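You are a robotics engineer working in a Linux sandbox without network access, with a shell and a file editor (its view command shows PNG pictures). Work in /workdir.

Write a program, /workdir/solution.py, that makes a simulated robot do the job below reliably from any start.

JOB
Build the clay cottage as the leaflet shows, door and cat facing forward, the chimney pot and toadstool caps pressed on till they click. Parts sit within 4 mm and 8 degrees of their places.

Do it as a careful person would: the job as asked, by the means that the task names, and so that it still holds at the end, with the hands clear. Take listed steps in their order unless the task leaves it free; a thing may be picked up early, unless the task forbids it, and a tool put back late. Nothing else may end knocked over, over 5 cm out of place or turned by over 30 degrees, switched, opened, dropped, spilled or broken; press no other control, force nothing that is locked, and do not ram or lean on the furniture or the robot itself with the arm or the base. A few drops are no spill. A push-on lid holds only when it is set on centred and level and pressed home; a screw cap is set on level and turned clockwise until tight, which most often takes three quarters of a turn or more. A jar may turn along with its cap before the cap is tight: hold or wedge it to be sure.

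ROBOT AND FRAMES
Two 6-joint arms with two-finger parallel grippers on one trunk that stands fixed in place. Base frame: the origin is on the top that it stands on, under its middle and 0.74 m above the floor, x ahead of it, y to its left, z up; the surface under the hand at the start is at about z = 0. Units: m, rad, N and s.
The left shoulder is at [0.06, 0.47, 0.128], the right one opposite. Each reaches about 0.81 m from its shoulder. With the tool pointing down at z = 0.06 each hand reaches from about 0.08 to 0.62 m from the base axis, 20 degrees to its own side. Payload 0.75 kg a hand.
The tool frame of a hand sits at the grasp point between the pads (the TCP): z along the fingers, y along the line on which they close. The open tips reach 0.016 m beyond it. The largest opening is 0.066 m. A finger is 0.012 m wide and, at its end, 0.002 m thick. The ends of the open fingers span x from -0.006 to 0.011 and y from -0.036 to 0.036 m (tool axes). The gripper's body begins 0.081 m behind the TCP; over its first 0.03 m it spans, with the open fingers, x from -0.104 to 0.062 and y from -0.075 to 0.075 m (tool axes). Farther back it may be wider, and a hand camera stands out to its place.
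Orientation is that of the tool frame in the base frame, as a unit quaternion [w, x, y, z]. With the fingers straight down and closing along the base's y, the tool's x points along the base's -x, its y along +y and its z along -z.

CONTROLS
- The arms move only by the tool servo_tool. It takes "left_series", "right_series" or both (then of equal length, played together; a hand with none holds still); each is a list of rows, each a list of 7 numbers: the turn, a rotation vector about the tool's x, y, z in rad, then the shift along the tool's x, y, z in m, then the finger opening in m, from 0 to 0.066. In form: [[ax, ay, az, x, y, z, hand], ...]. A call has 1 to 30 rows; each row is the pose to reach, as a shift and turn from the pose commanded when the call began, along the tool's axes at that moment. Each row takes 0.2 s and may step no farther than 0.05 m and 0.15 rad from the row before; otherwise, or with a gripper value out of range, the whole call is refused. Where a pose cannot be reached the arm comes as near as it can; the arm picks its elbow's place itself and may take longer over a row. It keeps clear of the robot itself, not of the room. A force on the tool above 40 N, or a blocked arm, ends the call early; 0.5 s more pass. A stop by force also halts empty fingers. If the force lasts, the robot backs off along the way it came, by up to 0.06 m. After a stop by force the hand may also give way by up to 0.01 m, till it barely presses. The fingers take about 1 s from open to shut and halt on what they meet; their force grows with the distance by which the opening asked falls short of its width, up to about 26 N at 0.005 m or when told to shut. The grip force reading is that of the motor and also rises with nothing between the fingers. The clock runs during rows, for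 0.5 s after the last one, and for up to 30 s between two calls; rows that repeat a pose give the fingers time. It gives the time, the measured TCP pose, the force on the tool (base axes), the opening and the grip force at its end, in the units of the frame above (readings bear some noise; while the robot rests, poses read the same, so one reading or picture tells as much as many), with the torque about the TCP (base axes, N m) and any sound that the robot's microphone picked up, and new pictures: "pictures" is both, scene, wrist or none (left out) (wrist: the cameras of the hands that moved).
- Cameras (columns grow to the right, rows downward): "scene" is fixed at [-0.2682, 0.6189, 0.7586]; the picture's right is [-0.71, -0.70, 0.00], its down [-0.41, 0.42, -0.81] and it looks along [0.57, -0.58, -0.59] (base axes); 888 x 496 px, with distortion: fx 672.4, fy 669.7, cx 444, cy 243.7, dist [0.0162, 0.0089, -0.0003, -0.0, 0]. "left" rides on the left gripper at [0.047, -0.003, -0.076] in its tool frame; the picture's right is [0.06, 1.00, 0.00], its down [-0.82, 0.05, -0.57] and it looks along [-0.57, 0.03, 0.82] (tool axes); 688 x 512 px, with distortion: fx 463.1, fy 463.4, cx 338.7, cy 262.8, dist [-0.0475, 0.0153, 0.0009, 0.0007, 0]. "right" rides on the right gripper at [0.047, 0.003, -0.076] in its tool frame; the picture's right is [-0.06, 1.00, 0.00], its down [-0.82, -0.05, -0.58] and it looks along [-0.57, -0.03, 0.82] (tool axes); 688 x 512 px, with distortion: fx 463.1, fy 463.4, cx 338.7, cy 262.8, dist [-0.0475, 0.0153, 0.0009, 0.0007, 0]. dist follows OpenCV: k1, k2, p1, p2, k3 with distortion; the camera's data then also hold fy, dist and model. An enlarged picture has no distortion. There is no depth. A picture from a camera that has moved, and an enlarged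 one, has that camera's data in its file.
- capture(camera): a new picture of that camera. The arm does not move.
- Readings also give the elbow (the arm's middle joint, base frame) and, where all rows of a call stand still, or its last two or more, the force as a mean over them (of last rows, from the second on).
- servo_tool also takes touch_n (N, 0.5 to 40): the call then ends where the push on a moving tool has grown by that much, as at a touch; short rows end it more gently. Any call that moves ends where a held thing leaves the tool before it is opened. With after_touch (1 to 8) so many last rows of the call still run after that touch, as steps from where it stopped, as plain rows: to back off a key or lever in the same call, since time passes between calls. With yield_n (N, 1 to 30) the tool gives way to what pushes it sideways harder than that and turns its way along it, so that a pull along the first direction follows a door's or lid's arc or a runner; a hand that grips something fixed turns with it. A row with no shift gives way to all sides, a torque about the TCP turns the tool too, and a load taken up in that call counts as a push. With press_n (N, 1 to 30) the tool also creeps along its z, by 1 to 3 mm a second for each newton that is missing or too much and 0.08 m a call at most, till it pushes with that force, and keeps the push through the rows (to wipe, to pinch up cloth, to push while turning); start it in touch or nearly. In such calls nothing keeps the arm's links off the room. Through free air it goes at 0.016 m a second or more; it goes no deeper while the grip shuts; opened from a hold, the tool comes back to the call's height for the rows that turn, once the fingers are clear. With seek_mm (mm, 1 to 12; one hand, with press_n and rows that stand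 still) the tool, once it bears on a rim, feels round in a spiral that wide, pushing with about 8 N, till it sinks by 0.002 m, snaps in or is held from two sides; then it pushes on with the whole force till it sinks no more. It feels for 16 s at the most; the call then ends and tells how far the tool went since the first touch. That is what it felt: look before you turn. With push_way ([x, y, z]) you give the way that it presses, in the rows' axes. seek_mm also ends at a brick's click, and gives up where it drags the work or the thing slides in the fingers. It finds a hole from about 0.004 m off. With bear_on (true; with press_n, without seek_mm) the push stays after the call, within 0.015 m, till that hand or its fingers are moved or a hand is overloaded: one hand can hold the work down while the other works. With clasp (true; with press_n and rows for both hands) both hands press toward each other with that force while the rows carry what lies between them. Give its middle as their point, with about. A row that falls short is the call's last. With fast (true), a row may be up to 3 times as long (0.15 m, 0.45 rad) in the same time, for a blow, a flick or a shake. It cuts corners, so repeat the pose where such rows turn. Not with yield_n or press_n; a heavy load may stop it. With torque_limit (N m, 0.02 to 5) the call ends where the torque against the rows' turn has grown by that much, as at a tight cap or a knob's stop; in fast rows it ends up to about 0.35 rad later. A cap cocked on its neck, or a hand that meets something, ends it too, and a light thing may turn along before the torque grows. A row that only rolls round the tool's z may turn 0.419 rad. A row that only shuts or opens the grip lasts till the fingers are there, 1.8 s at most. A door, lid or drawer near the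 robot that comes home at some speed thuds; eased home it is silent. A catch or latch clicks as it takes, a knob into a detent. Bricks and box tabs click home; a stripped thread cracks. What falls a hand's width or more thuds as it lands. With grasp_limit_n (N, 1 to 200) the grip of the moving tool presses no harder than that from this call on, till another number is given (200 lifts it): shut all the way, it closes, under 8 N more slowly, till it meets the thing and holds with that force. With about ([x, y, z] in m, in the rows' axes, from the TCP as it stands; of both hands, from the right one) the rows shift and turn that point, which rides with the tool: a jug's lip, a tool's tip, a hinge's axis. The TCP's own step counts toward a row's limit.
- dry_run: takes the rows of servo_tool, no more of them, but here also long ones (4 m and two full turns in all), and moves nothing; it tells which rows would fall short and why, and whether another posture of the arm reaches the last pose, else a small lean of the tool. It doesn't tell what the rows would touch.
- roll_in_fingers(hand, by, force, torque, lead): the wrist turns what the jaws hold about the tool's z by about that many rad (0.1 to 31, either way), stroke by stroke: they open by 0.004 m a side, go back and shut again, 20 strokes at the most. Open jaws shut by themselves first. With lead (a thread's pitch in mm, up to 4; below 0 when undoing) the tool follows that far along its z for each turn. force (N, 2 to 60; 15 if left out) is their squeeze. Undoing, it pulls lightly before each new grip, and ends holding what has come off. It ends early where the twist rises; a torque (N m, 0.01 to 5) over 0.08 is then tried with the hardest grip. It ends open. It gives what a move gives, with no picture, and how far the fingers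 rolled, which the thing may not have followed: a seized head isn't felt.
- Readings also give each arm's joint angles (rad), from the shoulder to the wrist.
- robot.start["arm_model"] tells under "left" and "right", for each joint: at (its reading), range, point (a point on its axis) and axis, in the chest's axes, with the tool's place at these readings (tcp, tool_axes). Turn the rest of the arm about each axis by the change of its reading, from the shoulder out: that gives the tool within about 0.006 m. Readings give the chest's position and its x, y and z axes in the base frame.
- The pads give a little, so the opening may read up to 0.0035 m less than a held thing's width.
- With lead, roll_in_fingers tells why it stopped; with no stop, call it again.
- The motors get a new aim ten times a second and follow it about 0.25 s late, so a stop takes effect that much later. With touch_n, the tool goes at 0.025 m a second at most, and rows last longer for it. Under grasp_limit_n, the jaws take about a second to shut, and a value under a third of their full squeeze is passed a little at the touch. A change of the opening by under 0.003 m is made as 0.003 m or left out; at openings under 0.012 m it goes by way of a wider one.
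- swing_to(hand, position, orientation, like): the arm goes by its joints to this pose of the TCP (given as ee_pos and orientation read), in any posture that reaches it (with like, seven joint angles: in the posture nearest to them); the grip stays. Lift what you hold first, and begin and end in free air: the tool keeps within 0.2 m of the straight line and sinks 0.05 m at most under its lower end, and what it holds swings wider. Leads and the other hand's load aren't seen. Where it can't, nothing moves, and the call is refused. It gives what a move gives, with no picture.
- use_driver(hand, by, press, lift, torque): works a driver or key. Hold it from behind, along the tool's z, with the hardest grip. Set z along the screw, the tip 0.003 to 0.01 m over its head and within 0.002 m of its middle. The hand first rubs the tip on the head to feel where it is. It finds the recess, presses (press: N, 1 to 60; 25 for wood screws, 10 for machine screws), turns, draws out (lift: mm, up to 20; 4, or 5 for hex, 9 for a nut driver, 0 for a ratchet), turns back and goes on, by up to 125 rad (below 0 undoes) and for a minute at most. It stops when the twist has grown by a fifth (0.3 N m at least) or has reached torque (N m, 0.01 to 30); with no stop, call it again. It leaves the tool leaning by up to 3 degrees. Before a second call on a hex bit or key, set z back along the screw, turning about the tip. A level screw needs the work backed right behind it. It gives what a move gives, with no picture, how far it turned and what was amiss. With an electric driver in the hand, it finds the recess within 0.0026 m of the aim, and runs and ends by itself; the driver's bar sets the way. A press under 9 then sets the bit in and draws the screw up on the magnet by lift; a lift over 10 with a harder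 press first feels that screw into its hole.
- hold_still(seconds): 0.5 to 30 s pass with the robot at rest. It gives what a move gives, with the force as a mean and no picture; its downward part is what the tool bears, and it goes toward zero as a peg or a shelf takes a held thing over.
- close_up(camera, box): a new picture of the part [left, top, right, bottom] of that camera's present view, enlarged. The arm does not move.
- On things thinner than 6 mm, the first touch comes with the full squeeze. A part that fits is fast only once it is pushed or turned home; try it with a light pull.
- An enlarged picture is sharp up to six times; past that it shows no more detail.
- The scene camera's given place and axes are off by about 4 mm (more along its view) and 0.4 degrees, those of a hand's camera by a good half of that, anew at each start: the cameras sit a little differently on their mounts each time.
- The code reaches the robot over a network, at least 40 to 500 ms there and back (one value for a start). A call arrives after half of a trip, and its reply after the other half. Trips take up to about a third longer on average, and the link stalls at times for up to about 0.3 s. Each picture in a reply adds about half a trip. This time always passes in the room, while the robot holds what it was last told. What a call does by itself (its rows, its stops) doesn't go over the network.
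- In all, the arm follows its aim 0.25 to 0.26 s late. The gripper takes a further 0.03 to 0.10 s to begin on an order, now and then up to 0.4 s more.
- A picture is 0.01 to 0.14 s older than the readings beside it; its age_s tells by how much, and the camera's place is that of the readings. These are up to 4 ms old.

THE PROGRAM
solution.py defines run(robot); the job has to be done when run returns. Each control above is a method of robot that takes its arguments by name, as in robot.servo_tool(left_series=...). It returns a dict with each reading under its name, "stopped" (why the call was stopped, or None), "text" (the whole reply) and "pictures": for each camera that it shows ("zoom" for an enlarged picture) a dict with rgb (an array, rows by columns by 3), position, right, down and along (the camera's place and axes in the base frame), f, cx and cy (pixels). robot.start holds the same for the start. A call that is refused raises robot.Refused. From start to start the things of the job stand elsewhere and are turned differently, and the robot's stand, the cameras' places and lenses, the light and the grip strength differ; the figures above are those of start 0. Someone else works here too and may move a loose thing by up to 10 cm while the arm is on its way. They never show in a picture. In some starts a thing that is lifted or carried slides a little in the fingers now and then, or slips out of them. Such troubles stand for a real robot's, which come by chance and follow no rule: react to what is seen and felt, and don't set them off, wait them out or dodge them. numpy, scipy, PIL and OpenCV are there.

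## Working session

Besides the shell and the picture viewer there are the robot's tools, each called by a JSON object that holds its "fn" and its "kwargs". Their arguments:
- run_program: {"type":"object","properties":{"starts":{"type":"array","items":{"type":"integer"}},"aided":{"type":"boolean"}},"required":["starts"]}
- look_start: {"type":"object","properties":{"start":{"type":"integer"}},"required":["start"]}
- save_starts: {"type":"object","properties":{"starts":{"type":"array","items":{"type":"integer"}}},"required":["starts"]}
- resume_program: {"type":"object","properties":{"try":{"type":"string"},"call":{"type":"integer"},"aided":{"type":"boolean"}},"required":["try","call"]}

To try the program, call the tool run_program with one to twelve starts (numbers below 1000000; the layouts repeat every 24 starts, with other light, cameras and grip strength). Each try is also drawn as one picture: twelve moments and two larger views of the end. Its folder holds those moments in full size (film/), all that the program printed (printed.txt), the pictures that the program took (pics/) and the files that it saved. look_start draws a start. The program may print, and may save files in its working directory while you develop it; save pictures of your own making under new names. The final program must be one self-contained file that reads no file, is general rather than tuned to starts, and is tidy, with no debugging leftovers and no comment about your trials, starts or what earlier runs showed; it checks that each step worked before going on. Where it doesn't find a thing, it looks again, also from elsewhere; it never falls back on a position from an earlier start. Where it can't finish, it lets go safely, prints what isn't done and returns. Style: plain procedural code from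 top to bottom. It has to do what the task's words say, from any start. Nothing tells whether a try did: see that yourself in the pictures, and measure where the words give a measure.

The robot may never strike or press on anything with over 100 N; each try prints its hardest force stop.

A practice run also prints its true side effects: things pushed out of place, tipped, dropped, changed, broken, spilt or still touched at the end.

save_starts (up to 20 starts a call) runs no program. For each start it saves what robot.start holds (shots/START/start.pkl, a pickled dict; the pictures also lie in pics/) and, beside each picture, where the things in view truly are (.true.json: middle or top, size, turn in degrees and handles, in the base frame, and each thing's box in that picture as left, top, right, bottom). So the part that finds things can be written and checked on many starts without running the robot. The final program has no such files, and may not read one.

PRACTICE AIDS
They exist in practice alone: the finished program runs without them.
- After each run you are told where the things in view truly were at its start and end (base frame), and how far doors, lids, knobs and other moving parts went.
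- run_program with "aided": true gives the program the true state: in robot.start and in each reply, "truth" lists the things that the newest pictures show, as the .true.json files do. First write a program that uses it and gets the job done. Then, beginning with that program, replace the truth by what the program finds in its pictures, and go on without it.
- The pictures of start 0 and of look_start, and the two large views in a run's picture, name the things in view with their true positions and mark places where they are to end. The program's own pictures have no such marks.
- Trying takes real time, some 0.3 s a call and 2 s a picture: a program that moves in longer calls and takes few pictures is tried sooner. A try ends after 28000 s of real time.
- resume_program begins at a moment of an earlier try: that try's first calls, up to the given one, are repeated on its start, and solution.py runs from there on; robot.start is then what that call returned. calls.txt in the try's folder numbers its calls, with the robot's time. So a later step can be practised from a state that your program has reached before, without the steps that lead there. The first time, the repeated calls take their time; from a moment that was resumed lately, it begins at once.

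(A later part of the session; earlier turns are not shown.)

```bash
cd /workdir; sed -n 1000,1500p dev/cottage.py
```

```text
            part.local = local if not snug or out_of_place(part, local) else part.local
    return fit


def about_pinch(local, *sigmas):
    """The covariance of a held part's pose from its deviations in the tool's axes, turning about the fingertips."""
    return carried(spread(*sigmas), inv(local) @ shift(*PINCH))


def slippage(part):
    """The deviations of a part that has slid in the fingers. The cat's round body also rolls between them."""
    return (3, 1, 3, 2, 7, 7) if part.name == "cat" else (3, 0.12, 3, 0.25, 7, 0.25)


def own_look(bench, view):
    """A hand's picture of its own load: the picture, the tool's pose in it and all that may hide the load."""
    arm = view.arm
    hiding = in_front(bench, view, *family(bench, arm.load)) + [(inv(arm.mount), fingers(arm.opening))]
    return Record(**{**vars(view), "free": np.ones_like(view.free), "shade": 0.7}), inv(arm.mount), hiding


def fit_load(part, looks, local, sigmas):
    """Fits a held part to one picture after the other; returns the sum of the scores and its pose in the tool's frame."""
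    cov, worth = about_pinch(local, *sigmas), 0.0
    for view, tool, hiding in looks:
        fit = track(view, tool @ local, part.kind.solids, cov, hiding, 3.0)
        if fit and fit.score > 0.12:
            local, worth = inv(tool) @ fit.seen, worth + fit.score
            cov = fit.cov + about_pinch(local, *STEADY)
    return worth, local


def observe_load(bench, view):
    """Refines from the hand's own picture how a part lies in the fingers; tells whether it lies about as it did."""
    part, looks = view.arm.load, [own_look(bench, view)]
    worth, local = fit_load(part, looks, part.taken, STEADY)
    if worth < 0.15 or fit_load(part, looks, part.taken, slippage(part))[0] > worth + 0.1 + 0.08 * part.alarms:
        return False
    part.local = local
    return True


def measure_load(bench, own, side):
    """Measures in a hand's own picture and one from the side how a part lies in the fingers; tells whether it could."""
    part, tool, hand = own.arm.load, inv(side.pose) @ own.arm.local, fingers(own.arm.opening)
    tips = track(side, tool, hand[:2], spread(3, 3, 3, 0.3, 0.3, 0.3), [(tool, hand[2:])], 3.0)
    if not good(tips):
        return False
    looks = [(shaded(side), tips.seen @ shift(z=-PAD_OVERHANG), [(tips.seen, hand + GRIPPER_BODY)]), own_look(bench, own)]
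    swings = (0, -12, 12, -25, 25, -40, 40, -60, 60)
    guesses = [shift(*PINCH) @ turn("y", angle * DEG) @ shift(*-PINCH) @ part.taken for angle in swings]
    worth = fit_load(part, looks, part.taken, STEADY)[0]
    fits = [fit_load(part, looks[::way], guess, slippage(part)) for guess in guesses for way in (1, -1)]
    fits = [fit_load(part, looks, guess, STEADY) for _, guess in sorted(fits, key=lambda fit: -fit[0])[:4]]
    best = max(fits, key=lambda fit: fit[0])
    if best[0] > max(1.2 * worth, 0.55):
        part.local = part.taken = best[1]
    return max(best[0], worth) > 0.55


# ---------------------------------------------------------------- parts that have fallen

LOOK_ALIKE = {"white": ("cream", "steel"), "cream": ("steel",), "slate": ("steel",), "orange": ("red",), "red": ("orange",)}
FLIPS = [turn("z", k * np.pi / 2) @ turn("x", over) for k in range(4) for over in (0, np.pi)]


def novelty(bench, view, colour):
    """Where the picture has a colour that neither the table nor the known things account for."""
    alike = (colour, "white", *LOOK_ALIKE.get(colour, ()))
    known = [(seen, [body for body in solids if body.colour in alike]) for seen, solids in in_front(bench, view)]
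    own = colour_map(view, colour) * uncovered(view, known, 2)
    return own * np.clip((view.maps["tones"][..., 2] - 0.08) / 0.1, 0, 1).astype(np.float32) if colour == "cream" else own


def evidence(bench, view, sort):
    """For each colour of a part, how much each pixel speaks for or against it. What may hide the part says little."""
    own = {colour: novelty(bench, view, colour) for colour in {body.colour for body in sort.solids} & set(COLOURS)}
    standing = [(seen, [body for body in solids if body.colour not in ("green", "wood")]) for seen, solids in in_front(bench, view)]
    hiding, any_own = 0.4 * (1 - uncovered(view, standing, 0)), np.max(list(own.values()), 0)
    return {colour: np.maximum(0.7 * any_own + 0.3 * own[colour], hiding) - 0.45 for colour in own}


def facets(sort, random):
    """Random points on the outside of a part, about its middle, with their normals and colours."""
    count, bodies = 500, [(body, ConvexHull(body.points)) for body in sort.solids if not body.flat]
    corners = np.vstack([body.points[hull.simplices] for body, hull in bodies])
    areas = np.cumsum(norm(np.cross(corners[:, 1] - corners[:, 0], corners[:, 2] - corners[:, 0]), axis=1))
    k = np.searchsorted(areas, (np.arange(count) + 0.5) / count * areas[-1])
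    points = np.sum(corners[k] * random.dirichlet([1, 1, 1], count)[..., None], 1)
    normals = np.vstack([hull.equations[:, :3] for _, hull in bodies])[k]
    colours = np.concatenate([[body.colour] * len(hull.simplices) for body, hull in bodies])[k]
    outer = np.all([((points + normals * MM) @ body.planes[:, :3].T + body.planes[:, 3]).max(1) > 0 for body, _ in bodies], 0)
    return points[outer] - sort.centre, normals[outer], colours[outer]


def tumble(bench, views, name, start, depth):
    """How well and in which pose a part near a point covers the patches of its colours, by a narrowing random search.

    The point may be wrong by the given depth along the first picture's line of sight.
    """
    sort, random = KINDS[name], np.random.default_rng(0)
    (points, normals, colours), maps = facets(sort, random), [evidence(bench, view, sort) for view in views]
    rests = Rotation.from_matrix([rest[:3, :3] for rest in resting_poses(name, True)])
    turns = Rotation.concatenate([Rotation.random(2000, 0), rests[random.integers(len(rests), size=2000)]])
    middles = start + unit(views[0].pose[:3, 3] - start) * random.uniform(-depth, depth, (4000, 1))
    middles += random.normal(0, min(sort.radius, depth) / 4, (4000, 3))
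    for width in np.geomspace(0.3, 0.02, 9):
        matrices = turns.as_matrix()
        places = (middles[:, None] + points @ matrices.transpose(0, 2, 1)).astype(np.float32)
        worth = -30 * np.maximum(-places[..., 2], 0).sum(1)
        for view, images in zip(views, maps):
            facing = np.maximum(np.einsum("pij,pi->pj", matrices, unit(view.pose[:3, 3] - middles)) @ normals.T, 0)
            pixels = project(view, apply(inv(view.pose).astype(np.float32), places))
            blur = 0.3 * width * sort.radius * view.focal / norm(view.pose[:3, 3] - start)
            for colour in set(colours):
                own = colours == colour
                worth += np.sum(sample(cv2.GaussianBlur(images[colour], (0, 0), blur), pixels[:, own]) * facing[:, own], 1)
        best = np.argsort(-worth)[:60]
        cover = 8 * worth[best[0]] / len(views) / len(points)
        pose = frame(matrices[best[0]], middles[best[0]]) @ shift(*-sort.centre)
        again, jitter = np.r_[best, np.repeat(best, 25)], np.r_[np.zeros((60, 6)), random.normal(0, width, (1500, 6))]
        middles, turns = middles[again] + jitter[:, :3] * sort.radius / 2, Rotation.from_rotvec(jitter[:, 3:]) * turns[again]
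    return cover, pose


def rests_on(pose, sort, floor):
    """Tells whether a part lies about squarely on a top at this height."""
    change = on_table(pose, sort, floor) - pose
    return abs(change[:3, 0 if sort.symmetry else 2:3]).max() < 0.05 and abs(apply(change, sort.centre)[2]) < 0.003


def fit_loose(bench, views, part, guess):
    """Fits a part to the pictures from a rough pose, also turned over or round, or set squarely on the table or a board."""
    sort, middle = part.kind, apply(guess, part.kind.centre)
    pivot = shift(*middle - PINCH)
    looks = [(shaded(view), inv(view.pose) @ pivot, in_front(bench, view, part)) for view in views]
    poses = [guess @ about_middle(sort, flip) for flip in (FLIPS if sort.symmetry else FLIPS[:2])]
    poses += [] if sort.symmetry else [shift(*middle - sort.centre)]
    fits = []
    for pose, floor in product(poses, (None, 0.0, 0.016)):
        pose = pose if floor is None else on_table(pose, sort, floor)
        if norm(apply(pose, sort.centre) - middle) < 0.02:
            local = inv(pivot) @ pose
            for sigmas in ((3.5, 3.5, 3.5, 6, 6, 6), (0.8, 0.8, 0.8, 2, 2, 2)):
                worth, local = fit_load(part, looks, local, np.multiply(sigmas, 1 if floor is None else (1, 1, 0.3, 0.05, 0.05, 1)))
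            match = np.mean([colour_match(view, tool @ local, sort.solids) for view, tool, _ in looks])
            square = floor is not None and rests_on(pivot @ local, sort, floor)
            fits.append(Record(score=worth / len(views), pose=pivot @ local, floor=floor if square else None,
                               merit=match / 2 + 0.1 * square))
    return max(fits, key=lambda fit: fit.score + fit.merit)


def make_out(bench, views, part, start):
    """The best fit of a part that lies anyhow near a point; None if it does not seem to be there."""
    first = tumble(bench, views, part.name, start, 0.05)
    cover, pose = max(first, tumble(bench, views, part.name, apply(first[1], part.kind.centre), 0.006), key=lambda fit: fit[0])
    fit = fit_loose(bench, views, part, pose) if cover > 0.2 else None
    return fit if fit and fit.score > 0.3 else None


def settle(bench, part, fit):
    """Notes where a part has been found, which may be in a socket for it."""
    part.local, part.floor = fit.pose, fit.floor
    for holder in bench.things:
        for place in empty_sockets(bench, holder) if not holder.lost else ():
            seat = seat_pose(holder, place)
            if place.holds == part.name and norm(apply(seat, part.kind.centre) - middle_of(part)) < 0.005 and fit.pose[2, 2] > 0.98:
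                part.holder, part.local, part.seat, part.clicked = holder, inv(pose_of(holder)) @ fit.pose, place, False


# ---------------------------------------------------------------- grips and free ways

def grips(height, width, headings, tilts, cost=0.0, at=(0, 0), rolls=(0,), leeway=0.0):
    """Ways to hold a part: the tool's pose in the part's frame, with the fingertips at this height."""
    return [Record(width=width * MM, cost=cost + (tilt / 25) ** 2, leeway=leeway * MM,
                   tool=shift(at[0] * MM, at[1] * MM, height * MM) @ turn("z", heading * DEG) @ turn("y", np.pi - tilt * DEG)
                   @ turn("z", roll * DEG) @ shift(*-PINCH))
            for heading, tilt, roll in product(headings, tilts, rolls)]


def edge_grips(height, width, headings):
    """Ways to hold by its edges a thin part that lies flat, with the fingertips just clear of what it lies on."""
    return [grip for heading, tilt in product(headings, SLANTS)
            for grip in grips(height, width, [heading], [tilt], at=(0, -1.8 * np.sign(tilt * (180 - heading))), leeway=-1.5)]


TAKING_GAP, LEAVING_GAP = 0.012, 0.008  # how much wider than a part the fingers open
EASY_CARRY = 12
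TABLE_SPOTS = [np.array([x, y, 0]) for x in np.arange(0.10, 0.46, 0.015) for y in np.arange(-0.36, 0.14, 0.015)]
STORED_IN = {"door": ("door", "wall"), "wall": ("door", "wall"), "fence": ("fence", "door", "wall"), "log": ("log",)}
TILTS = (0, -10, 10, -20, 20, -30, 30)
SLANTS = (-45, 45, -55, 55, -35, 35, -90, 90)
GRIPS = {
    "light": grips(13.5, 38, [0], TILTS[:5]),
    "log": grips(46, 14, [0], TILTS),
    "wall": grips(46, 6, [0], TILTS),
    "door": grips(46, 6, [0, 180], TILTS),
    "roof": grips(43, 12, [0, 180], TILTS[:5], at=(1, 0)) + grips(44.5, 12, [0, 180], TILTS[5:], at=(1, 0)),
    "pot": grips(13, 17.8, [0], (-75, -65, -55, -45), -4) + grips(13, 17.8, [0], (-110, -90), -7)
    + grips(13, 17.8, [0], TILTS[:3] + (45, 55)),
    "stem": grips(21, 14, [0], TILTS),
    "cap": grips(2.5, 32, [0], TILTS[:5]),
    "cat": grips(20, 19.7, [90, 270], TILTS),
    "fence": grips(22, 43.7, [90], TILTS + (-40, 40)),
}
SPARE_GRIPS = {  # for a part that lies awkwardly or has fallen over
    "light": grips(11, 38, [0], SLANTS),
    "log": grips(46, 14, [0], SLANTS),
    "wall": grips(59, 6, [0], TILTS, 3) + edge_grips(48, 52, [90]),
    "door": grips(59, 6, [0, 180], TILTS, 3) + edge_grips(48, 52, [90, 270]),
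    "roof": [],
    "pot": grips(13, 17.8, [0], (70, 90, 110, -125, 125, -135, 135, -145, 145), -7) + grips(13, 26, [0], [90], -7, rolls=(-90, 90)),
    "stem": grips(27, 14, [0], TILTS + SLANTS),
    "cap": [],
    "cat": grips(20, 19.7, [90, 270], SLANTS) + grips(26, 18, [0, 180], SLANTS + TILTS, 2, (0, -0.5)),
    "fence": grips(29, 43.7, [90], TILTS + SLANTS, 2) + edge_grips(26, 43.7, [90]),
}

ROBOT_SKIN = skin([solid(rod(0, 0, 0, 38, 50), "black"), solid(rod(0, 0, 38, 85, 38), "black"),
                   solid(np.vstack([ring(0, 0, 60, 27), ring(-110, 0, 480, 27)]), "black")]
                  + [solid(rod(60, y, low, high, radius), "black")
                     for y in (-470, 470) for low, high, radius in ((0, 22, 108), (22, 85, 72), (85, 170, 55))], 0.012)
# The controller keeps a hand off the arms' feet and the trunk: a point of the tool, one of the robot, and their least distance.
GUARDS = np.array([[*point, 60, y, 13, least] for y in (-470, 470)
                   for point, least in (((0, 30, -25), 152), ((0, -30, -25), 152), ((-20, 0, -150), 215))]
                  + [[-10, 0, -65, x, 0, z, 120] for x, z in ((0, 50), (-55, 170))]) * MM
HAND_SKIN = skin(fingers(WIDE_OPEN) + GRIPPER_BODY, 0.015)


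def obstacles(bench, *ignored):
    """Points on all that the hand must stay clear of."""
    return np.vstack([ROBOT_SKIN] + [apply(pose_of(thing), thing.kind.skin) for thing in bench.things
                                     if not thing.lost and not any(thing is other for other in ignored)])


def other_arm(bench, arm):
    return bench.arms["left" if arm.side == "right" else "right"]


def around_arm(bench, arm):
    """The obstacles for a hand on its way, among them the other hand."""
    held = family(bench, arm.load) if arm.load else []
    return np.vstack([obstacles(bench, *held), apply(other_arm(bench, arm).local, HAND_SKIN)])


def hand_shape(opening, load=None):
    """The solids of the hand, each with the room that it needs beyond that of the fingertips."""
    solids = [(body, np.eye(4), room * MM) for body, room in zip(fingers(opening) + GRIPPER_BODY, (0, 0, 2, 2, 2, 2, 3, 3, 3, 6))]
    return solids + [(body, load.local, 0) for body in (load.kind.solids if load else []) if not body.flat]


def guard_room(tool):
    """How far the hand is from where the controller stops it, give or take 15 mm."""
    return np.min(norm(apply(tool, GUARDS[:, :3]) - GUARDS[:, 3:6], axis=1) - GUARDS[:, 6])


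def clearance(tool, shape, points):
    """About how far the hand is from the table, the robot's guards and the points, up to 30 mm."""
    least = min(0.03, guard_room(tool) + 0.018)
    points = apply(inv(tool), points[np.sum((points - apply(tool, -0.07 * UP)) ** 2, 1) < 0.22 ** 2])
    for body, pose, room in shape:
        least = min(least, apply(tool @ pose, body.points)[:, 2].min() + 0.003 - room)
        near = points[np.sum((points - apply(pose, body.centre)) ** 2, 1) < (body.radius + 0.03) ** 2]
        if len(near):
            least = min(least, (apply(inv(pose), near) @ body.planes[:, :3].T + body.planes[:, 3]).max(1).min() - room)
    return least


def stance_cost(arm, tool, shape, points, leeway):
    """How awkward it is to work with the tool at this pose, and to come and go."""
    glance = (tool @ arm.mount)[2, 2]
    if tool[2, 2] > 0.01 or glance > 0.05:
        return np.inf
    poses = [tool, tool @ shift(z=-0.02), tool @ shift(z=-0.05), moved(tool, 0.02 * UP), moved(tool, 0.05 * UP)]
    angles = [inverse(arm.side, pose) for pose in poses + [moved(tool, min(0.1, 0.19 - tool[2, 3]) * UP)]]
    room, stretch = min(joint_room(q - arm.offsets) for q in angles), max(1.05 - angles[4][2], 0)
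    if room < 0.06 or stretch > 0.4 or np.ptp(angles, axis=0).max() > 1:
        return np.inf
    gap = min(clearance(pose, shape, points) for pose in poses) - leeway
    if gap < 0.0015:
        return np.inf
    failures = sum(norm(pose[:3, 3] - tool[:3, 3]) < 0.12 and np.sum(pose[:3, :3] * tool[:3, :3]) > 2.88 for pose in arm.failures)
    if failures > 2:
        return np.inf
    cramped = 0.012 / gap + 0.35 / room + 80 * stretch ** 2 + 300 * max(0.012 - guard_room(tool), 0)
    return cramped + 0.05 * angles[0][5] ** 2 + 8 * max(glance + 0.4, 0) + 8 * failures


def best_stance(arm, sort, pose, tool, shape, points, leeway):
    """The cost and the equivalent pose of the part at which a grip is least awkward. The fingers close about level."""
    poses = [pose @ spin for spin in variants(sort) if abs((pose @ spin @ tool)[2, 1]) < (0.7 if sort.symmetry else 0.14)]
    costs = [stance_cost(arm, spun @ tool, shape, points, leeway) for spun in poses]
    return min(zip(costs, poses), key=lambda item: item[0], default=(np.inf, pose))


def seat_pose(holder, place):
    """Where a part comes to rest when it is put in a place."""
    return place.seat if holder is None else moved(pose_of(holder) @ place.seat, place.tight * UP)


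def standoff(arm, poses, shape, points):
    """The first of these poses that is well clear of everything, or else the last that the arm reaches."""
    poses = [pose for pose in poses if joint_room(inverse(arm.side, pose) - arm.offsets) > 0.03] or poses[:1]
    return next((pose for pose in poses if clearance(pose, shape, points) > 0.012), poses[-1])


def stances(part, pose, options, points, gap):
    """The cost and the part's equivalent pose for each pair of arm and grip that can work at a pose."""
    found = []
    for arm, grip in options:
        if norm(pose[:3, 3] - SHOULDER[arm.side]) < 0.8:
            cost, spun = best_stance(arm, part.kind, pose, grip.tool, hand_shape(grip.width + gap), points, grip.leeway)
            found += [Record(arm=arm, grip=grip, cost=cost, spin=inv(pose) @ spun)] if cost < np.inf else []
    return found


def best_carry(part, known, pose, points, gap):
    """The cheapest of the stances known for one end of a carry, counting its other end at this pose too."""
    carries = [Record(**{**vars(one), "cost": one.grip.cost + one.cost + other.cost})
               for one in known for other in stances(part, pose, [(one.arm, one.grip)], points, gap)]
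    return min(carries, key=lambda carry: carry.cost, default=None)


def free_spots(part, points, spots=TABLE_SPOTS):
    """Some of these spots on which a part would stand clear of the points, those that both hands reach first."""
    needed, ranked, chosen = norm(part.kind.points[:, :2], axis=1).max() + 0.012, [], []
    for spot in spots:
        room = norm(points[(points[:, 2] > spot[2] + 0.005) & (points[:, 2] < 0.2), :2] - spot[:2], axis=1).min() - needed
        reach = max(norm(spot[:2] - shoulder[:2]) for shoulder in SHOULDER.values())
        ranked += [(reach - min(room, 0.03), spot)] if room > 0 else []
    for _, spot in sorted(ranked, key=lambda item: item[0]):
        if len(chosen) < 8 and all(norm(spot - other) > 0.035 for other in chosen):
            chosen.append(spot)
    return chosen


def table_stops(part, points, rests, spots=TABLE_SPOTS):
    return [(None, Record(seat=moved(rest, spot), depth=0, tight=0, floor=spot[2]))
            for spot in free_spots(part, points, spots) for rest in rests]


def stopovers(bench, part, points):
    """Free places where a part can wait for another grip or hand, the handiest first: holders and sockets."""
    if part.name in STORED_IN:
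        stores = [thing for thing in bench.things if thing.name in STORES]
        return [(store, place) for store in stores for place in empty_sockets(bench, store) if place.holds in STORED_IN[part.name]]
    on_rack = [apply(pose_of(the(bench, "rack")), np.array([0, y, 0.016])) for y in (-0.08, -0.06, -0.04) if part.name == "roof"]
    return table_stops(part, points, resting_poses(part.name, False), TABLE_SPOTS + on_rack)


def present_hold(part):
    grip = Record(tool=inv(part.local), width=part.width, cost=0.0, leeway=-0.002)
    return Record(arm=part.holder, grip=grip, cost=0.0)


def by_stopovers(part, taking, leaving, stops, points):
    """Routes from these stances through a stopover to those: each one's cost and first carry, and where that goes."""
    routes = []
    for tried, (store, stop) in enumerate(stops if taking and leaving else ()):
        if tried >= 6 and any(route.cost < EASY_CARRY + tried / 2 for route in routes):
            break
        second = best_carry(part, leaving, seat_pose(store, stop), points, TAKING_GAP)
        first = second and best_carry(part, taking, seat_pose(store, stop), points, LEAVING_GAP)
        routes += [Record(cost=first.cost + second.cost + 2, carry=first, holder=store, place=stop)] if first else []
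    return routes


def plan_step(bench, part, holder, place, avoid):
    """The next carry of a part toward its place: straight there, or to a stopover, or round where it lies."""
    points, goal, routes = obstacles(bench, part), seat_pose(holder, place), []
    for choice in (GRIPS[part.name], GRIPS[part.name] + SPARE_GRIPS[part.name]):
        options = list(product(bench.arms.values(), choice))
        taking = [present_hold(part)] if is_held(bench, part) else stances(part, pose_of(part), options, points, TAKING_GAP)
        direct = best_carry(part, taking, goal, points, LEAVING_GAP)
        routes += [Record(cost=direct.cost, carry=direct, holder=holder, place=place)] if direct else []
        if not direct or direct.cost > EASY_CARRY or place is avoid:
            leaving = stances(part, goal, options, points, LEAVING_GAP)
            routes += by_stopovers(part, taking, leaving, stopovers(bench, part, points), points)
        if any(route.cost < 2 * EASY_CARRY for route in routes):
            break
    if not routes and pose_of(part)[2, 2] < 0.7:
        ends = (stances(part, seat_pose(*stop), options, points, LEAVING_GAP) for stop in stopovers(bench, part, points))
        rests = [rest for rest in resting_poses(part.name, True) if rest[2, 2] < 0.7]
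        routes = by_stopovers(part, taking, next(filter(None, ends), []), table_stops(part, points, rests), points)
    if not routes:
        part.lost = part.holder is None
        raise Trouble("no hand can carry the " + part.name + " to its place")
    best = min(routes, key=lambda route: route.cost + 100 * (route.place is avoid))
    return best.carry, best.holder, best.place


def swing_between(bench, arm, start, end):
    """Swings from these joint angles to those. A wide swing that the controller refuses is made in steps."""
    try:
        swing(bench, arm, forward(arm.side, end))
    except bench.robot.Refused:
        if abs(end - start).max() < 1.2:
            raise
        for part in (1 / 3, 2 / 3, 1):
            swing(bench, arm, forward(arm.side, start + (end - start) * part))


def travel(bench, arm, goal):
    """Takes the hand to a pose in free air, over the things that are in the way."""
    shape, points = hand_shape(arm.asked if not arm.load else arm.opening, arm.load), around_arm(bench, arm)
    ends = [inverse(arm.side, pose) for pose in (arm.local, goal)]
    margin = min(0.018, *[clearance(pose, shape, points) - 0.002 for pose in (arm.local, goal)])
    ways = [[]]
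    for back, height in product((0, 0.06), (0.10, 0.13, 0.16, 0.19, 0.22, 0.26, 0.30)):
        drawn_back = [pose @ shift(z=-back) for pose in (arm.local, goal)]
        raised = [inverse(arm.side, moved(pose, (height - pose[2, 3]) * UP)) for pose in drawn_back if pose[2, 3] < height - 0.01]
        ways.append([np.clip(q, JOINT_LOW + 0.06, JOINT_HIGH - 0.06) for q in raised])
    drawn_in = np.array([(ends[0][0] + ends[1][0]) / 2, -0.35, 1.75, 0, 1.7, (ends[0][5] + ends[1][5]) / 2])
    ways += [way[:1] + [drawn_in] + way[1:] for way in ways[3:]]
    for way in ways:
        legs = list(zip([ends[0]] + way, way + [ends[1]]))
        steps = (a + (b - a) * part for a, b in legs for part in np.linspace(0, 1, int(np.abs(b - a).max() / 0.05) + 3))
        if all(clearance(forward(arm.side, q), shape, points) > margin for q in steps):
            arm.parked = False
            try:
                for start, end in legs:
                    swing_between(bench, arm, start, end)
                return
            except bench.robot.Refused:
                if end is ends[1]:
                    break
    arm.failures.append(goal)
    raise NoWay("there is no free way for the " + arm.side + " hand")


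# ---------------------------------------------------------------- taking stock

KIT = {"lawn": 1, "rack": 1, "stand": 1, "roof": 1, "leaflet": 1, "cap": 2, "cat": 1, "pot": 1, "light": 1, "stem": 2}
# Where each camera looks to see its side of the table: x, y, distance, heading and tilt.
SURVEY = {
    "left": [(0.43, 0.22, 0.36, -10, -5), (0.40, 0.02, 0.36, -45, 0), (0.24, 0.08, 0.30, -110, -10),
             (0.10, 0.16, 0.34, -70, -20), (0.24, 0.10, 0.28, -20, 5)],
    "right": [(0.42, -0.46, 0.36, 0, -15), (0.38, -0.31, 0.34, 50, -15), (0.22, -0.42, 0.32, -15, -20),
              (0.18, -0.31, 0.30, 70, -10), (0.05, -0.24, 0.34, 120, -15), (0.23, -0.13, 0.32, 100, 5),
              (0.22, 0.03, 0.34, 65, 10), (0.28, -0.17, 0.30, 10, -20), (0.44, -0.14, 0.36, 45, 0)],
}


def viewpoint(arm, target, distance, heading, tilt):
    """The pose of the tool from which its camera sees a point just above the gap between the fingers."""
    tool = pointing((0, 0, 0), heading, tilt)
    return moved(tool, target - apply(tool @ arm.mount, np.array([0, -0.14, 1]) * distance))


def bearing(arm, point):
    return np.arctan2(*(point - SHOULDER[arm.side])[1::-1])


def park(bench, arm):
    if not arm.parked:
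        travel(bench, arm, pointing((0.28, SHOULDER[arm.side][1], 0.26)))
        arm.parked = True


def look_at(bench, arm, target, distance, around=0):
    """A picture of a point, taken from about so many degrees round from the arm's own side."""
    shape, points = hand_shape(WIDE_OPEN, arm.load), around_arm(bench, arm)
    options = product(range(-120, 121, 20), range(-20, 50, 10))
    for heading, tilt in sorted(options, key=lambda option: abs(option[0] - around) / 2 + abs(option[1] + 10)):
        tool = viewpoint(arm, target, distance, bearing(arm, target) + heading * DEG, tilt * DEG)
        if joint_room(inverse(arm.side, tool) - arm.offsets) > 0.1 and clearance(tool, shape, points) > 0.025:
            with suppress(NoWay):
                travel(bench, arm, tool)
                return snap(bench, arm)
    raise NoWay("the " + arm.side + " camera cannot look there")


def nearer_arm(bench, point):
    return bench.arms["left" if point[1] > 0.08 else "right"]


def missing(bench):
    return [name for name, count in KIT.items() if sum(thing.name == name for thing in bench.things) < count]


def survey(bench):
    views, sightings = [], []
    for side, arm in bench.arms.items():
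        calibrate_mount(arm, view_of(arm, bench.robot.start["pictures"][side]))
        for x, y, distance, heading, tilt in SURVEY[side]:
            swing(bench, arm, viewpoint(arm, np.array([x, y, 0]), distance, heading * DEG, tilt * DEG))
            views.append(snap(bench, arm))
        swing(bench, arm, pointing((0.28, SHOULDER[side][1], 0.26)))
    for name, count in KIT.items():
        take_stock(bench, views, name, count, sightings)
    for around, side in product((70, -70), ("right", "left")):
        for x, y, *_ in SURVEY[side]:
            if missing(bench):
                park(bench, other_arm(bench, bench.arms[side]))
                views.append(look_at(bench, bench.arms[side], np.array([x, y, 0]), 0.3, around))
                for name in missing(bench):
                    take_stock(bench, views[-1:], name, KIT[name], sightings)
    if set(missing(bench)) - {"leaflet"}:
        raise Trouble("not found: " + ", ".join(missing(bench)))
    calibrate(bench, sightings)
```

```bash
cd /workdir; sed -n 1500,2030p dev/cottage.py
```

```text
def spot_part(bench, view, part, tried):
    """Looks from several sides at each patch of a picture that might be a lost part; tells whether one was."""
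    places = patches(view, novelty(bench, view, part.kind.colour) > 0.5, part.name)
    starts = [np.r_[place, part.kind.centre[2]] for place in places if all(norm(place - other[:2]) > 0.015 for other in tried)]
    guesses = [(tumble(bench, [view], part.name, start, 0.02)[0], start) for start in starts]
    for cover, start in sorted(guesses, key=lambda guess: -guess[0]):
        if cover > 0.3:
            views = [view]
            for around in (0, -65, 65):
                with suppress(NoWay):
                    views.append(look_at(bench, view.arm, start, 0.22 + part.kind.radius, around))
            tried.append(start)
            fit = make_out(bench, views, part, start)
            if fit:
                settle(bench, part, fit)
                return True
    return False


def spot_lawn(bench, view, lawn):
    """Tells whether the lawn, with all that is built on it, shows in a picture, and notes its place."""
    fits = search(bench, view, lawn.name, assembly(bench, lawn))
    if fits:
        lawn.local = on_table(view.pose @ max(fits, key=lambda fit: fit.score).seen, lawn.kind)
    return bool(fits)


def find(bench, thing):
    """Looks for a thing that is not where it was: first around that place, then all over the table."""
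    last, members, tried = middle_of(thing) * [1, 1, 0], family(bench, thing), []
    for member in members:
        member.lost, member.known_way_round = True, False
    looks = [(nearer_arm(bench, last).side, last, around) for around in (0, 70, -70)]
    farther = [(side, np.array([x, y, 0]), 0) for side in SURVEY for x, y, *_ in SURVEY[side]]
    for side, target, around in looks + sorted(farther, key=lambda look: norm(look[1] - last)):
        with suppress(NoWay):
            park(bench, other_arm(bench, bench.arms[side]))
            view = look_at(bench, bench.arms[side], target, 0.34, around)
            if spot_lawn(bench, view, thing) if thing.name == "lawn" else spot_part(bench, view, thing, tried):
                for member in members:
                    member.lost = False
                return
    raise Trouble("the " + thing.name + " is nowhere to be seen")


# ---------------------------------------------------------------- picking and placing

PRESSING = {"pot": (0.026, 0.013), "cap": (0.0168, 0.006)}  # the height at which the fingertips bear, and their opening
OTHER_WAYS = {  # turns about its middle after which a part looks much the same from afar
    "pot": [turn("x", np.pi)], "cat": [turn("z", k * np.pi / 2) for k in (1, 2, 3)], "roof": [turn("z", np.pi)]}


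def check_way_round(bench, part):
    """Takes a close look at a loose part, and turns its pose round if it then suits the picture better."""
    arm = nearer_arm(bench, middle_of(part))
    park(bench, other_arm(bench, arm))
    view = look_at(bench, arm, middle_of(part), 0.21 + part.kind.radius)
    update_base(bench, view, part)
    view = enlarge(bench, view, middle_of(part), 2.5) if part.kind.radius < 0.04 else view
    poses = [part.local] + [part.local @ about_middle(part.kind, flip) for flip in OTHER_WAYS[part.name]]
    solids, hiding, rocking = part.kind.solids, in_front(bench, view, part), spread(0, 0, 0, 2, 2, 0)
    fits = [track(view, inv(view.pose) @ pose, solids, doubt(view, pose, 1.5, 6) + rocking, hiding) for pose in poses]
    if not any(fits):
        raise Trouble("the " + part.name + " cannot be made out")
    best = max(filter(None, fits), key=lambda fit: fit.score + colour_match(view, fit.seen, solids) / 2)
    part.local, part.known_way_round = view.pose @ best.seen, True


def check_grip(arm):
    """Makes sure that the load is still between the fingers; if not, it is lost somewhere below them."""
    part = arm.load
    if arm.opening < part.width - 0.004:
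        lose(part)
        arm.load = None
        raise Trouble("the " + part.name + " has left the fingers")


def check_load(bench, view):
    """Makes sure that the part is still in the fingers, and lies in them as it did."""
    part = view.arm.load
    check_grip(view.arm)
    if not observe_load(bench, view) and part.alarms < 3:
        part.alarms, part.steady = part.alarms + 1, False
        raise Trouble("the " + part.name + " may have slid in the fingers")


def examine(bench, arm):
    """Holds the load up to the other hand's camera, which sees from the side how it lies in the fingers."""
    other, side = other_arm(bench, arm), np.sign(SHOULDER[arm.side][1])
    for x, y in ((0.25, 0.05), (0.33, 0.12), (0.18, 0.08)):
        park(bench, other)
        place = np.array([x, y * side, 0.22])
        travel(bench, arm, pointing(place, bearing(other, place) - side * np.pi / 2))
        travel(bench, other, viewpoint(other, middle_of(arm.load), 0.19 + arm.load.kind.radius, bearing(other, place), 35 * DEG))
        own, side_view = snap(bench, arm), snap(bench, other)
        check_grip(arm)
        if measure_load(bench, own, side_view):
            break
    arm.load.steady = True
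    park(bench, other)


def update_base(bench, view, base):
    """Brings a thing on the table up to date from a picture, in which it has to show about where it was."""
    fit = locate(bench, view, base)
    if not good(fit):
        fit = max(filter(None, (fit, locate(bench, view, base, 7, 6))), key=lambda fit: fit.score, default=None)
    if good(fit) or (fit and fit.score > 0.17 and (base.name in STORES or is_small(base.kind))):
        base.local = view.pose @ fit.seen
    elif fit is None and view.arm.load and base.name == "lawn":
        witness(bench, view.arm, base)
    elif base.name not in STORES:
        lose(base)
        raise Trouble("the " + base.name + " is not where it was")


def witness(bench, arm, base):
    """Has the other hand's camera check that a thing which this hand's load hides is still in its place."""
    view = look_at(bench, other_arm(bench, arm), middle_of(base), 0.33)
    fit = locate(bench, view, base, 3, 2)
    if not good(fit) or norm(apply(view.pose @ fit.seen, base.kind.centre) - middle_of(base)) > 0.006:
        lose(base)
        raise Trouble("the " + base.name + " is not where it was")


def sight(bench, view, thing):
    """Brings the hand's load, a thing and what carries that thing up to date; tells whether the thing showed."""
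    arm = view.arm
    if arm.load:
        check_load(bench, view)
    if thing is None:
        return True
    base = base_of(thing)
    if arm.load and arm.load.name == "roof":
        if base.name == "lawn":
            witness(bench, arm, base)
        return True
    update_base(bench, view, base)
    if thing.name == "pot" and thing.holder:
        observe_part(bench, view, thing.holder)
    return thing is base or good(observe_part(bench, view, thing))


def confirm(bench, arm, part):
    """Makes sure that a part is where it was put, if need be from other sides."""
    if not sight(bench, snap(bench, arm), part):
        if not any(sight(bench, look_at(bench, arm, middle_of(part), 0.24, around), part) for around in (0, 70, -70)):
            lose(part)
            raise Trouble("the " + part.name + " is not where it was put")


def scout(bench, arm, holder, place):
    """Looks at a place with the empty hand that is going to bring a part there."""
    park(bench, other_arm(bench, arm))
    set_fingers(bench, arm, WIDE_OPEN)
    update_base(bench, look_at(bench, arm, seat_pose(holder, place)[:3, 3] - 0.04 * UP, 0.23), base_of(holder))


def miss(arm, goal, point):
    """Where a point of the tool is, as against its place when the tool is at the goal."""
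    return apply(arm.local, point) - apply(goal, point)


def grasp(bench, part, plan):
    """Looks at a part from close by and shuts the fingers on it."""
    arm, grip = plan.arm, plan.grip
    park(bench, other_arm(bench, arm))
    if arm.asked < WIDE_OPEN:
        set_fingers(bench, arm, WIDE_OPEN)
    planned = pose_of(part) @ plan.spin @ grip.tool
    hovers = [planned @ shift(z=-back) for back in np.arange(0.04, 0.12, 0.01)]
    travel(bench, arm, standoff(arm, hovers, hand_shape(WIDE_OPEN), obstacles(bench)))
    sight(bench, snap(bench, arm), part)
    spin = min(variants(part.kind, 360), key=lambda spin: norm((pose_of(part) @ spin @ grip.tool - planned)[:3, :3]))
    tool = pose_of(part) @ spin @ grip.tool
    if norm(untwist(inv(planned) @ tool) / [0.012, 0.012, 0.012, 0.3, 0.3, 0.3]) > 1:
        raise Trouble("the " + part.name + " lies otherwise than expected")
    set_fingers(bench, arm, grip.width + TAKING_GAP)
    glide(bench, arm, tool @ shift(z=-0.028))
    for _ in range(3):
        glide(bench, arm, tool @ shift(z=-0.012), 0.008)
        glide(bench, arm, tool, 0.004)
        if norm(miss(arm, tool, PINCH)) < 0.0014:
            break
    if norm(miss(arm, tool, PINCH)) > 0.003:
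        arm.failures.append(tool)
        raise Trouble("something keeps the fingers from the " + part.name)
    set_fingers(bench, arm, 0)
    if abs(arm.opening + 0.001 - grip.width) > 0.003:
        arm.failures.append(tool)
        lose(part)
        raise Trouble("the fingers have missed the " + part.name)
    part.local = part.taken = moved(inv(grip.tool), -(tool[:3, :3].T @ miss(arm, tool, PINCH)) * [1, 0, 1])
    part.holder, part.seat, part.width, part.steady, part.alarms, arm.load = arm, None, grip.width, True, 0, part


def pick(bench, part, plan):
    arm, depth = plan.arm, part.seat.depth if part.seat else 0
    grasp(bench, part, plan)
    glide(bench, arm, moved(arm.local, (depth + 0.008) * UP), 0.005, free=False)
    glide(bench, arm, moved(arm.local, 0.025 * UP))
    sight(bench, snap(bench, arm), None)


def check_way_down(arm, over, height):
    if miss(arm, over(height), arm.load.local[:3, 3])[2] > 0.0042:
        arm.load.steady, arm.trim = False, np.zeros(6)
        raise Trouble("something is in the way of the " + arm.load.name)


def descend(bench, arm, over):
    """Takes the held part down to 11 mm over its place; it passes what stands round that place only if it is well in line."""
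    foot = arm.load.local[:3, 3]
    top = miss(arm, over(0), foot)[2]
    for again in range(4):
        glide(bench, arm, over(top - 0.006), 0.004)
        if norm(miss(arm, over(0), foot)[:2]) < 0.0015 or again == 3:
            break
        glide(bench, arm, over(top + 0.002), 0.004)
    for height in [top - drop for drop in (0.016, 0.026) if top - drop > 0.03] + [0.011]:
        glide(bench, arm, over(height), 0.007)
        check_way_down(arm, over, height)


def line_up(bench, arm, over, aside, tries):
    """Brings the held part to 2 mm over its place, anew while it is too far to the side."""
    foot = arm.load.local[:3, 3]
    for again in range(tries):
        if miss(arm, over(0), foot)[2] < 0.008:
            glide(bench, arm, moved(over(0.011), aside), 0.003, free=again > 0)
        for height in (0.0055, 0.002):
            glide(bench, arm, moved(over(height), aside), 0.002)
            check_way_down(arm, over, height)
        if norm(miss(arm, moved(over(0), aside), foot)[:2]) < 0.0008 + 0.0001 * again:
            break


def sink(bench, arm, over, aside, full):
    """Pushes the held part down step by step, until it is in by the full depth or jams."""
    for depth in np.minimum((0.0035, 0.006, 0.0085, 0.0105, 0.012), full + 0.001):
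        glide(bench, arm, moved(over(-depth), aside), 0.0013, free=False)
        reached = -miss(arm, over(0), arm.load.local[:3, 3])[2]
        if reached > full - 0.0017 or depth - reached > 0.0028:
            break


def lower(bench, arm, over, place):
    """Lowers the held part into its place. If it jams it tries a little aside, then feels round. Tells whether it is in."""
    foot, aside, clicks = arm.load.local[:3, 3], np.zeros(3), bench.clicks
    for attempt in ("straight", "aside", "feeling"):
        if attempt == "feeling":
            glide(bench, arm, over(max(off[2], 0) + 0.002), 0.002, free=False)
            seek(bench, arm)
        else:
            line_up(bench, arm, over, aside, 4 if place.depth else 1)
            sink(bench, arm, over, aside, place.depth)
        check_grip(arm)
        off = miss(arm, over(0), foot)
        sunk = 0.55 * place.depth < -off[2] < place.depth + place.tight + 0.004 and norm(off[:2]) < 0.008
        if sunk or bench.clicks > clicks or not place.depth:
            return True
        aside = -0.0006 * unit(off * [1, 1, 0])
    return False


def let_go(bench, arm, part):
    """Opens the fingers a little, draws them back and opens them wide."""
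    arm.load = None
    set_fingers(bench, arm, part.width + LEAVING_GAP)
    glide(bench, arm, arm.local @ shift(z=-0.015), 0.005, free=False)
    glide(bench, arm, arm.local @ shift(z=-0.035), free=False)
    set_fingers(bench, arm, WIDE_OPEN)


def spin_for(bench, part, holder, place):
    """The turn about its axis with which the held part goes best into a place."""
    hold = present_hold(part)
    found = stances(part, seat_pose(holder, place), [(hold.arm, hold.grip)], obstacles(bench, part), LEAVING_GAP)
    if not found:
        raise Trouble("the " + part.name + " cannot be put there as it is held")
    return found[0].spin


def put(bench, part, holder, place):
    """Lines the held part up over a place by sight, lowers it in and lets go; tells whether it went in."""
    arm, spin, clicks = part.holder, spin_for(bench, part, holder, place), bench.clicks

    def over(height):
        return moved(seat_pose(holder, place) @ spin, (place.depth + height) * UP) @ inv(part.local)

    park(bench, other_arm(bench, arm))
    hovers = [over(height) for height in np.arange(0.04, 0.1, 0.01)]
    travel(bench, arm, standoff(arm, hovers, hand_shape(arm.opening, part), obstacles(bench, *family(bench, part))))
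    sight(bench, snap(bench, arm), holder)
    descend(bench, arm, over)
    sight(bench, snap(bench, arm), holder)
    if not lower(bench, arm, over, place):
        glide(bench, arm, moved(arm.local, 0.015 * UP), 0.004, free=False)
        glide(bench, arm, hovers[0], 0.008, free=False)
        part.steady = False
        return False
    if place.depth:
        part.clicked = bench.clicks > clicks
        part.holder, part.local, part.seat = holder, moved(place.seat, place.tight * (not part.clicked) * UP) @ spin, place
    else:
        part.holder, part.local, part.floor = None, seat_pose(holder, place) @ spin, place.floor
    let_go(bench, arm, part)
    confirm(bench, arm, part)
    return True


def centre_roof(bench, roof):
    """Lifts the roof by a little and sets it down in the middle of the house."""
    lawn, place = roof.holder, roof.seat
    options = stances(roof, pose_of(roof), list(product(bench.arms.values(), GRIPS["roof"])), obstacles(bench, roof), TAKING_GAP)
    if not options:
        raise Trouble("no hand can reach the roof")
    plan = min(options, key=lambda plan: plan.cost + plan.grip.cost)
    grasp(bench, roof, plan)
    arm, goal = plan.arm, seat_pose(lawn, place) @ inv(roof.local)
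    glide(bench, arm, moved(arm.local, 0.003 * UP), 0.001, free=False)
    for _ in range(4):
        for height in (0.0045, 0.0015):
            glide(bench, arm, moved(goal, height * UP), 0.001)
        if norm(miss(arm, goal, PINCH)[:2]) < 0.0007:
            break
    glide(bench, arm, moved(goal, -0.0005 * UP), 0.001, free=False)
    roof.holder, roof.local, roof.seat = lawn, place.seat, place
    let_go(bench, arm, roof)
    confirm(bench, arm, roof)


def looks_home(bench, arm, part):
    """Tells from the side whether a part that was pressed has gone home."""
    view = look_at(bench, arm, middle_of(part), 0.22)
    sight(bench, view, part.holder)
    raised, home = [fit_part(bench, view, part, moved(part.seat.seat, lift * UP), SNUG) for lift in (part.seat.tight, 0)]
    return good(home) and home.score > (raised.score if raised else 0) + 0.15


def press(bench, part):
    """Presses a part down with the fingertips, harder and harder, until it clicks."""
    height, opening = PRESSING[part.name]
    options = list(product(bench.arms.values(), grips(height / MM, opening / MM, [0], TILTS)))
    plans = stances(part, pose_of(part), options, obstacles(bench, part), 0)
    if not plans:
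        raise Trouble("no hand can press on the " + part.name)
    plan = min(plans, key=lambda plan: plan.cost + 3 * plan.grip.cost)
    arm, tool, clicks = plan.arm, pose_of(part) @ plan.spin @ plan.grip.tool, bench.clicks
    park(bench, other_arm(bench, arm))
    travel(bench, arm, moved(tool, 0.04 * UP))
    if not sight(bench, snap(bench, arm), part):
        confirm(bench, arm, part)
        travel(bench, arm, moved(tool, 0.04 * UP))
    set_fingers(bench, arm, opening)
    tool = moved(tool, apply(pose_of(part), height * UP) - apply(tool, PINCH))
    for gap in (0.02, 0.009, 0.003):
        glide(bench, arm, moved(tool, gap * UP), gap / 2)
    glide(bench, arm, moved(tool, -0.0015 * UP), 0.0015, free=False)
    start, lever = inverse(arm.side, arm.aim), jacobian(arm.side, arm.q)
    for force in range(3, 43, 3):
        if force < 16:
            start = start - np.linalg.solve(lever, np.r_[0.6 * miss(arm, tool, PINCH)[:2].clip(-0.001, 0.001), 0, 0, 0, 0])
        reply = play(bench, arm, [forward(arm.side, start - lever[2] / STIFFNESS * (force - rest)) for rest in (2, 1, 0, 0)])
        if bench.clicks > clicks or reply[arm.side + "_wrist_force"][2] > 34:
            break
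    play(bench, arm, [forward(arm.side, start - lever[2] / STIFFNESS * force * k / 6) for k in range(5, -1, -1)])
    glide(bench, arm, moved(arm.local, 0.04 * UP), 0.008, free=False)
    set_fingers(bench, arm, WIDE_OPEN)
    part.clicked = bench.clicks > clicks or looks_home(bench, arm, part)
    part.local = moved(part.seat.seat, part.seat.tight * (not part.clicked) * UP)
    confirm(bench, arm, part)
# ---------------------------------------------------------------- the job

# The leaflet's order, in three stages. The cottage is looked over after each.
STAGES = (("light", "log", "door", "wall"), ("roof", "pot"), ("stem", "cap", "cat", "fence"))
LEAFLET = sum(STAGES, ())


def make_safe(bench):
    """After a trouble: lifts the hands off the work, and opens those that are empty."""
    for arm in bench.arms.values():
        if not arm.load and arm.asked == 0:
            set_fingers(bench, arm, arm.opening + TAKING_GAP)
        if arm.local[2, 3] < 0.17:
            glide(bench, arm, moved(arm.local, 0.045 * UP), 0.008, free=False)
        if not arm.load and arm.asked < WIDE_OPEN:
            set_fingers(bench, arm, WIDE_OPEN)


def carry(bench, part, holder, place):
    """Takes a part one step toward its place: there, or to a stopover."""
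    if is_held(bench, part):
        check_grip(part.holder)
        if not part.steady:
            examine(bench, part.holder)
    elif part.name in OTHER_WAYS and part.holder is None and not part.known_way_round:
        check_way_round(bench, part)
    plan, store, stop = plan_step(bench, part, holder, place, part.misfits[-1] if len(part.misfits) > 2 else None)
    if not is_held(bench, part):
        if part.name == "roof" and stop is place:
            scout(bench, plan.arm, holder, place)
        pick(bench, part, plan)
        if part.floor is None:
            part.floor, part.steady = 0.0, False
            return
    part.misfits.append(stop)
    if put(bench, part, store, stop):
        part.misfits = []


def is_fitted(part):
    in_cottage = part.seat is not None and base_of(part).name == "lawn"
    return in_cottage and not out_of_place(part, part.local) and (part.clicked or not part.seat.tight)


def open_places(bench, names):
    """The places of the cottage for such parts that still need work, in the leaflet's order, each with the part in it."""
    cottage = family(bench, the(bench, "lawn"))
    places = [(holder, place, None) for holder in cottage for place in empty_sockets(bench, holder)]
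    places += [(part.holder, part.seat, part) for part in cottage[1:] if not is_fitted(part)]
    places = [item for item in places if item[1].holds in names]
    return sorted(places, key=lambda item: (LEAFLET.index(item[1].holds), item[2] is None))


def next_part(bench, name):
    parts = [thing for thing in bench.things if thing.name == name and base_of(thing).name != "lawn"]
    return min(parts, key=lambda part: (not is_held(bench, part), norm(middle_of(part) - SHOULDER["right"])))


def work(bench, names):
    """Does the next thing that these parts need. A part in the fingers comes first."""
    held = [arm.load for arm in bench.arms.values() if arm.load]
    for thing in bench.things:
        if thing.lost and thing.holder is None:
            find(bench, thing)
    places = [item for item in open_places(bench, [held[0].name]) if item[2] is None] if held else open_places(bench, names)
    for holder, place, part in places[:1]:
        if part is None:
            carry(bench, next_part(bench, place.holds), holder, place)
        elif not out_of_place(part, part.local):
            press(bench, part)
        elif part.name == "roof":
            centre_roof(bench, part)
        else:
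            carry(bench, part, holder, place)


def inspect(bench):
    """Looks the cottage over from two sides. A part that should show well and does not is looked for."""
    lawn = the(bench, "lawn")
    arm, parts = nearer_arm(bench, middle_of(lawn)), family(bench, lawn)[1:]
    park(bench, other_arm(bench, arm))
    fits, roofs = [], []
    for around in (-60, 60):
        view = look_at(bench, arm, middle_of(lawn) + 0.03 * UP, 0.3, around)
        update_base(bench, view, lawn)
        fits.append([observe_part(bench, view, part) for part in parts])
        roofs.append([part.local for part in parts if part.name == "roof"])
    for first, second in zip(*roofs):
        the(bench, "roof").local = between(first, second, 0.5)
    for part, views in zip(parts, zip(*fits)):
        if not any(map(good, views)) and any(fit and fit.share > 0.5 for fit in views):
            confirm(bench, arm, part)


def build(bench, names):
    """Works until a look at the cottage shows all these parts in place, and tries again after troubles."""
    troubles = []
    for _ in range(100):
        try:
            if not open_places(bench, names):
                inspect(bench)
                if not open_places(bench, names):
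                    return
            work(bench, names)
            troubles = []
        except (Trouble, bench.robot.Refused) as trouble:
            troubles.append(str(trouble))
            if troubles.count(str(trouble)) > 4:
                raise
            print("Trying again, because", trouble)
            with suppress(Trouble, bench.robot.Refused):
                make_safe(bench)
    raise Trouble("the tries are used up")


def set_down(bench, arm):
    """Puts the hand's load down at a stopover or, failing that, on the nearest free spot of the table."""
    part, points = arm.load, obstacles(bench, arm.load)
    for store, stop in stopovers(bench, part, points)[:20]:
        with suppress(Trouble):
            if arm.load is None or put(bench, part, store, stop):
                return
    if arm.load:
        spot = min(free_spots(part, points), key=lambda spot: norm(spot - middle_of(part)))
        travel(bench, arm, pointing(spot + 0.12 * UP, bearing(arm, spot)))
        glide(bench, arm, moved(arm.local, -apply(pose_of(part), part.kind.points)[:, 2].min() * UP), 0.005, free=False)
        lose(part)
        let_go(bench, arm, part)


def clear_hands(bench):
    for arm in sorted(bench.arms.values(), key=lambda arm: arm.load is None):
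        with suppress(Trouble, bench.robot.Refused):
            make_safe(bench)
            if arm.load:
                set_down(bench, arm)
        with suppress(Trouble, bench.robot.Refused):
            park(bench, arm)


def run(robot):
    bench = Record(robot=robot, arms={side: new_arm(side, robot.start) for side in SHOULDER}, things=[], clicks=0)
    note(bench, robot.start)
    try:
        survey(bench)
        for stage in range(len(STAGES)):
            build(bench, sum(STAGES[:stage + 1], ()))
        print("The cottage is built.")
    except (Trouble, robot.Refused) as trouble:
        undone = [part.name for part in bench.things if part.name in LEAFLET and not is_fitted(part)] + missing(bench)
        print("Stopping, because", trouble)
        print("Not done:", ", ".join(name for name in undone if name in LEAFLET) or "the last check")
    clear_hands(bench)
```

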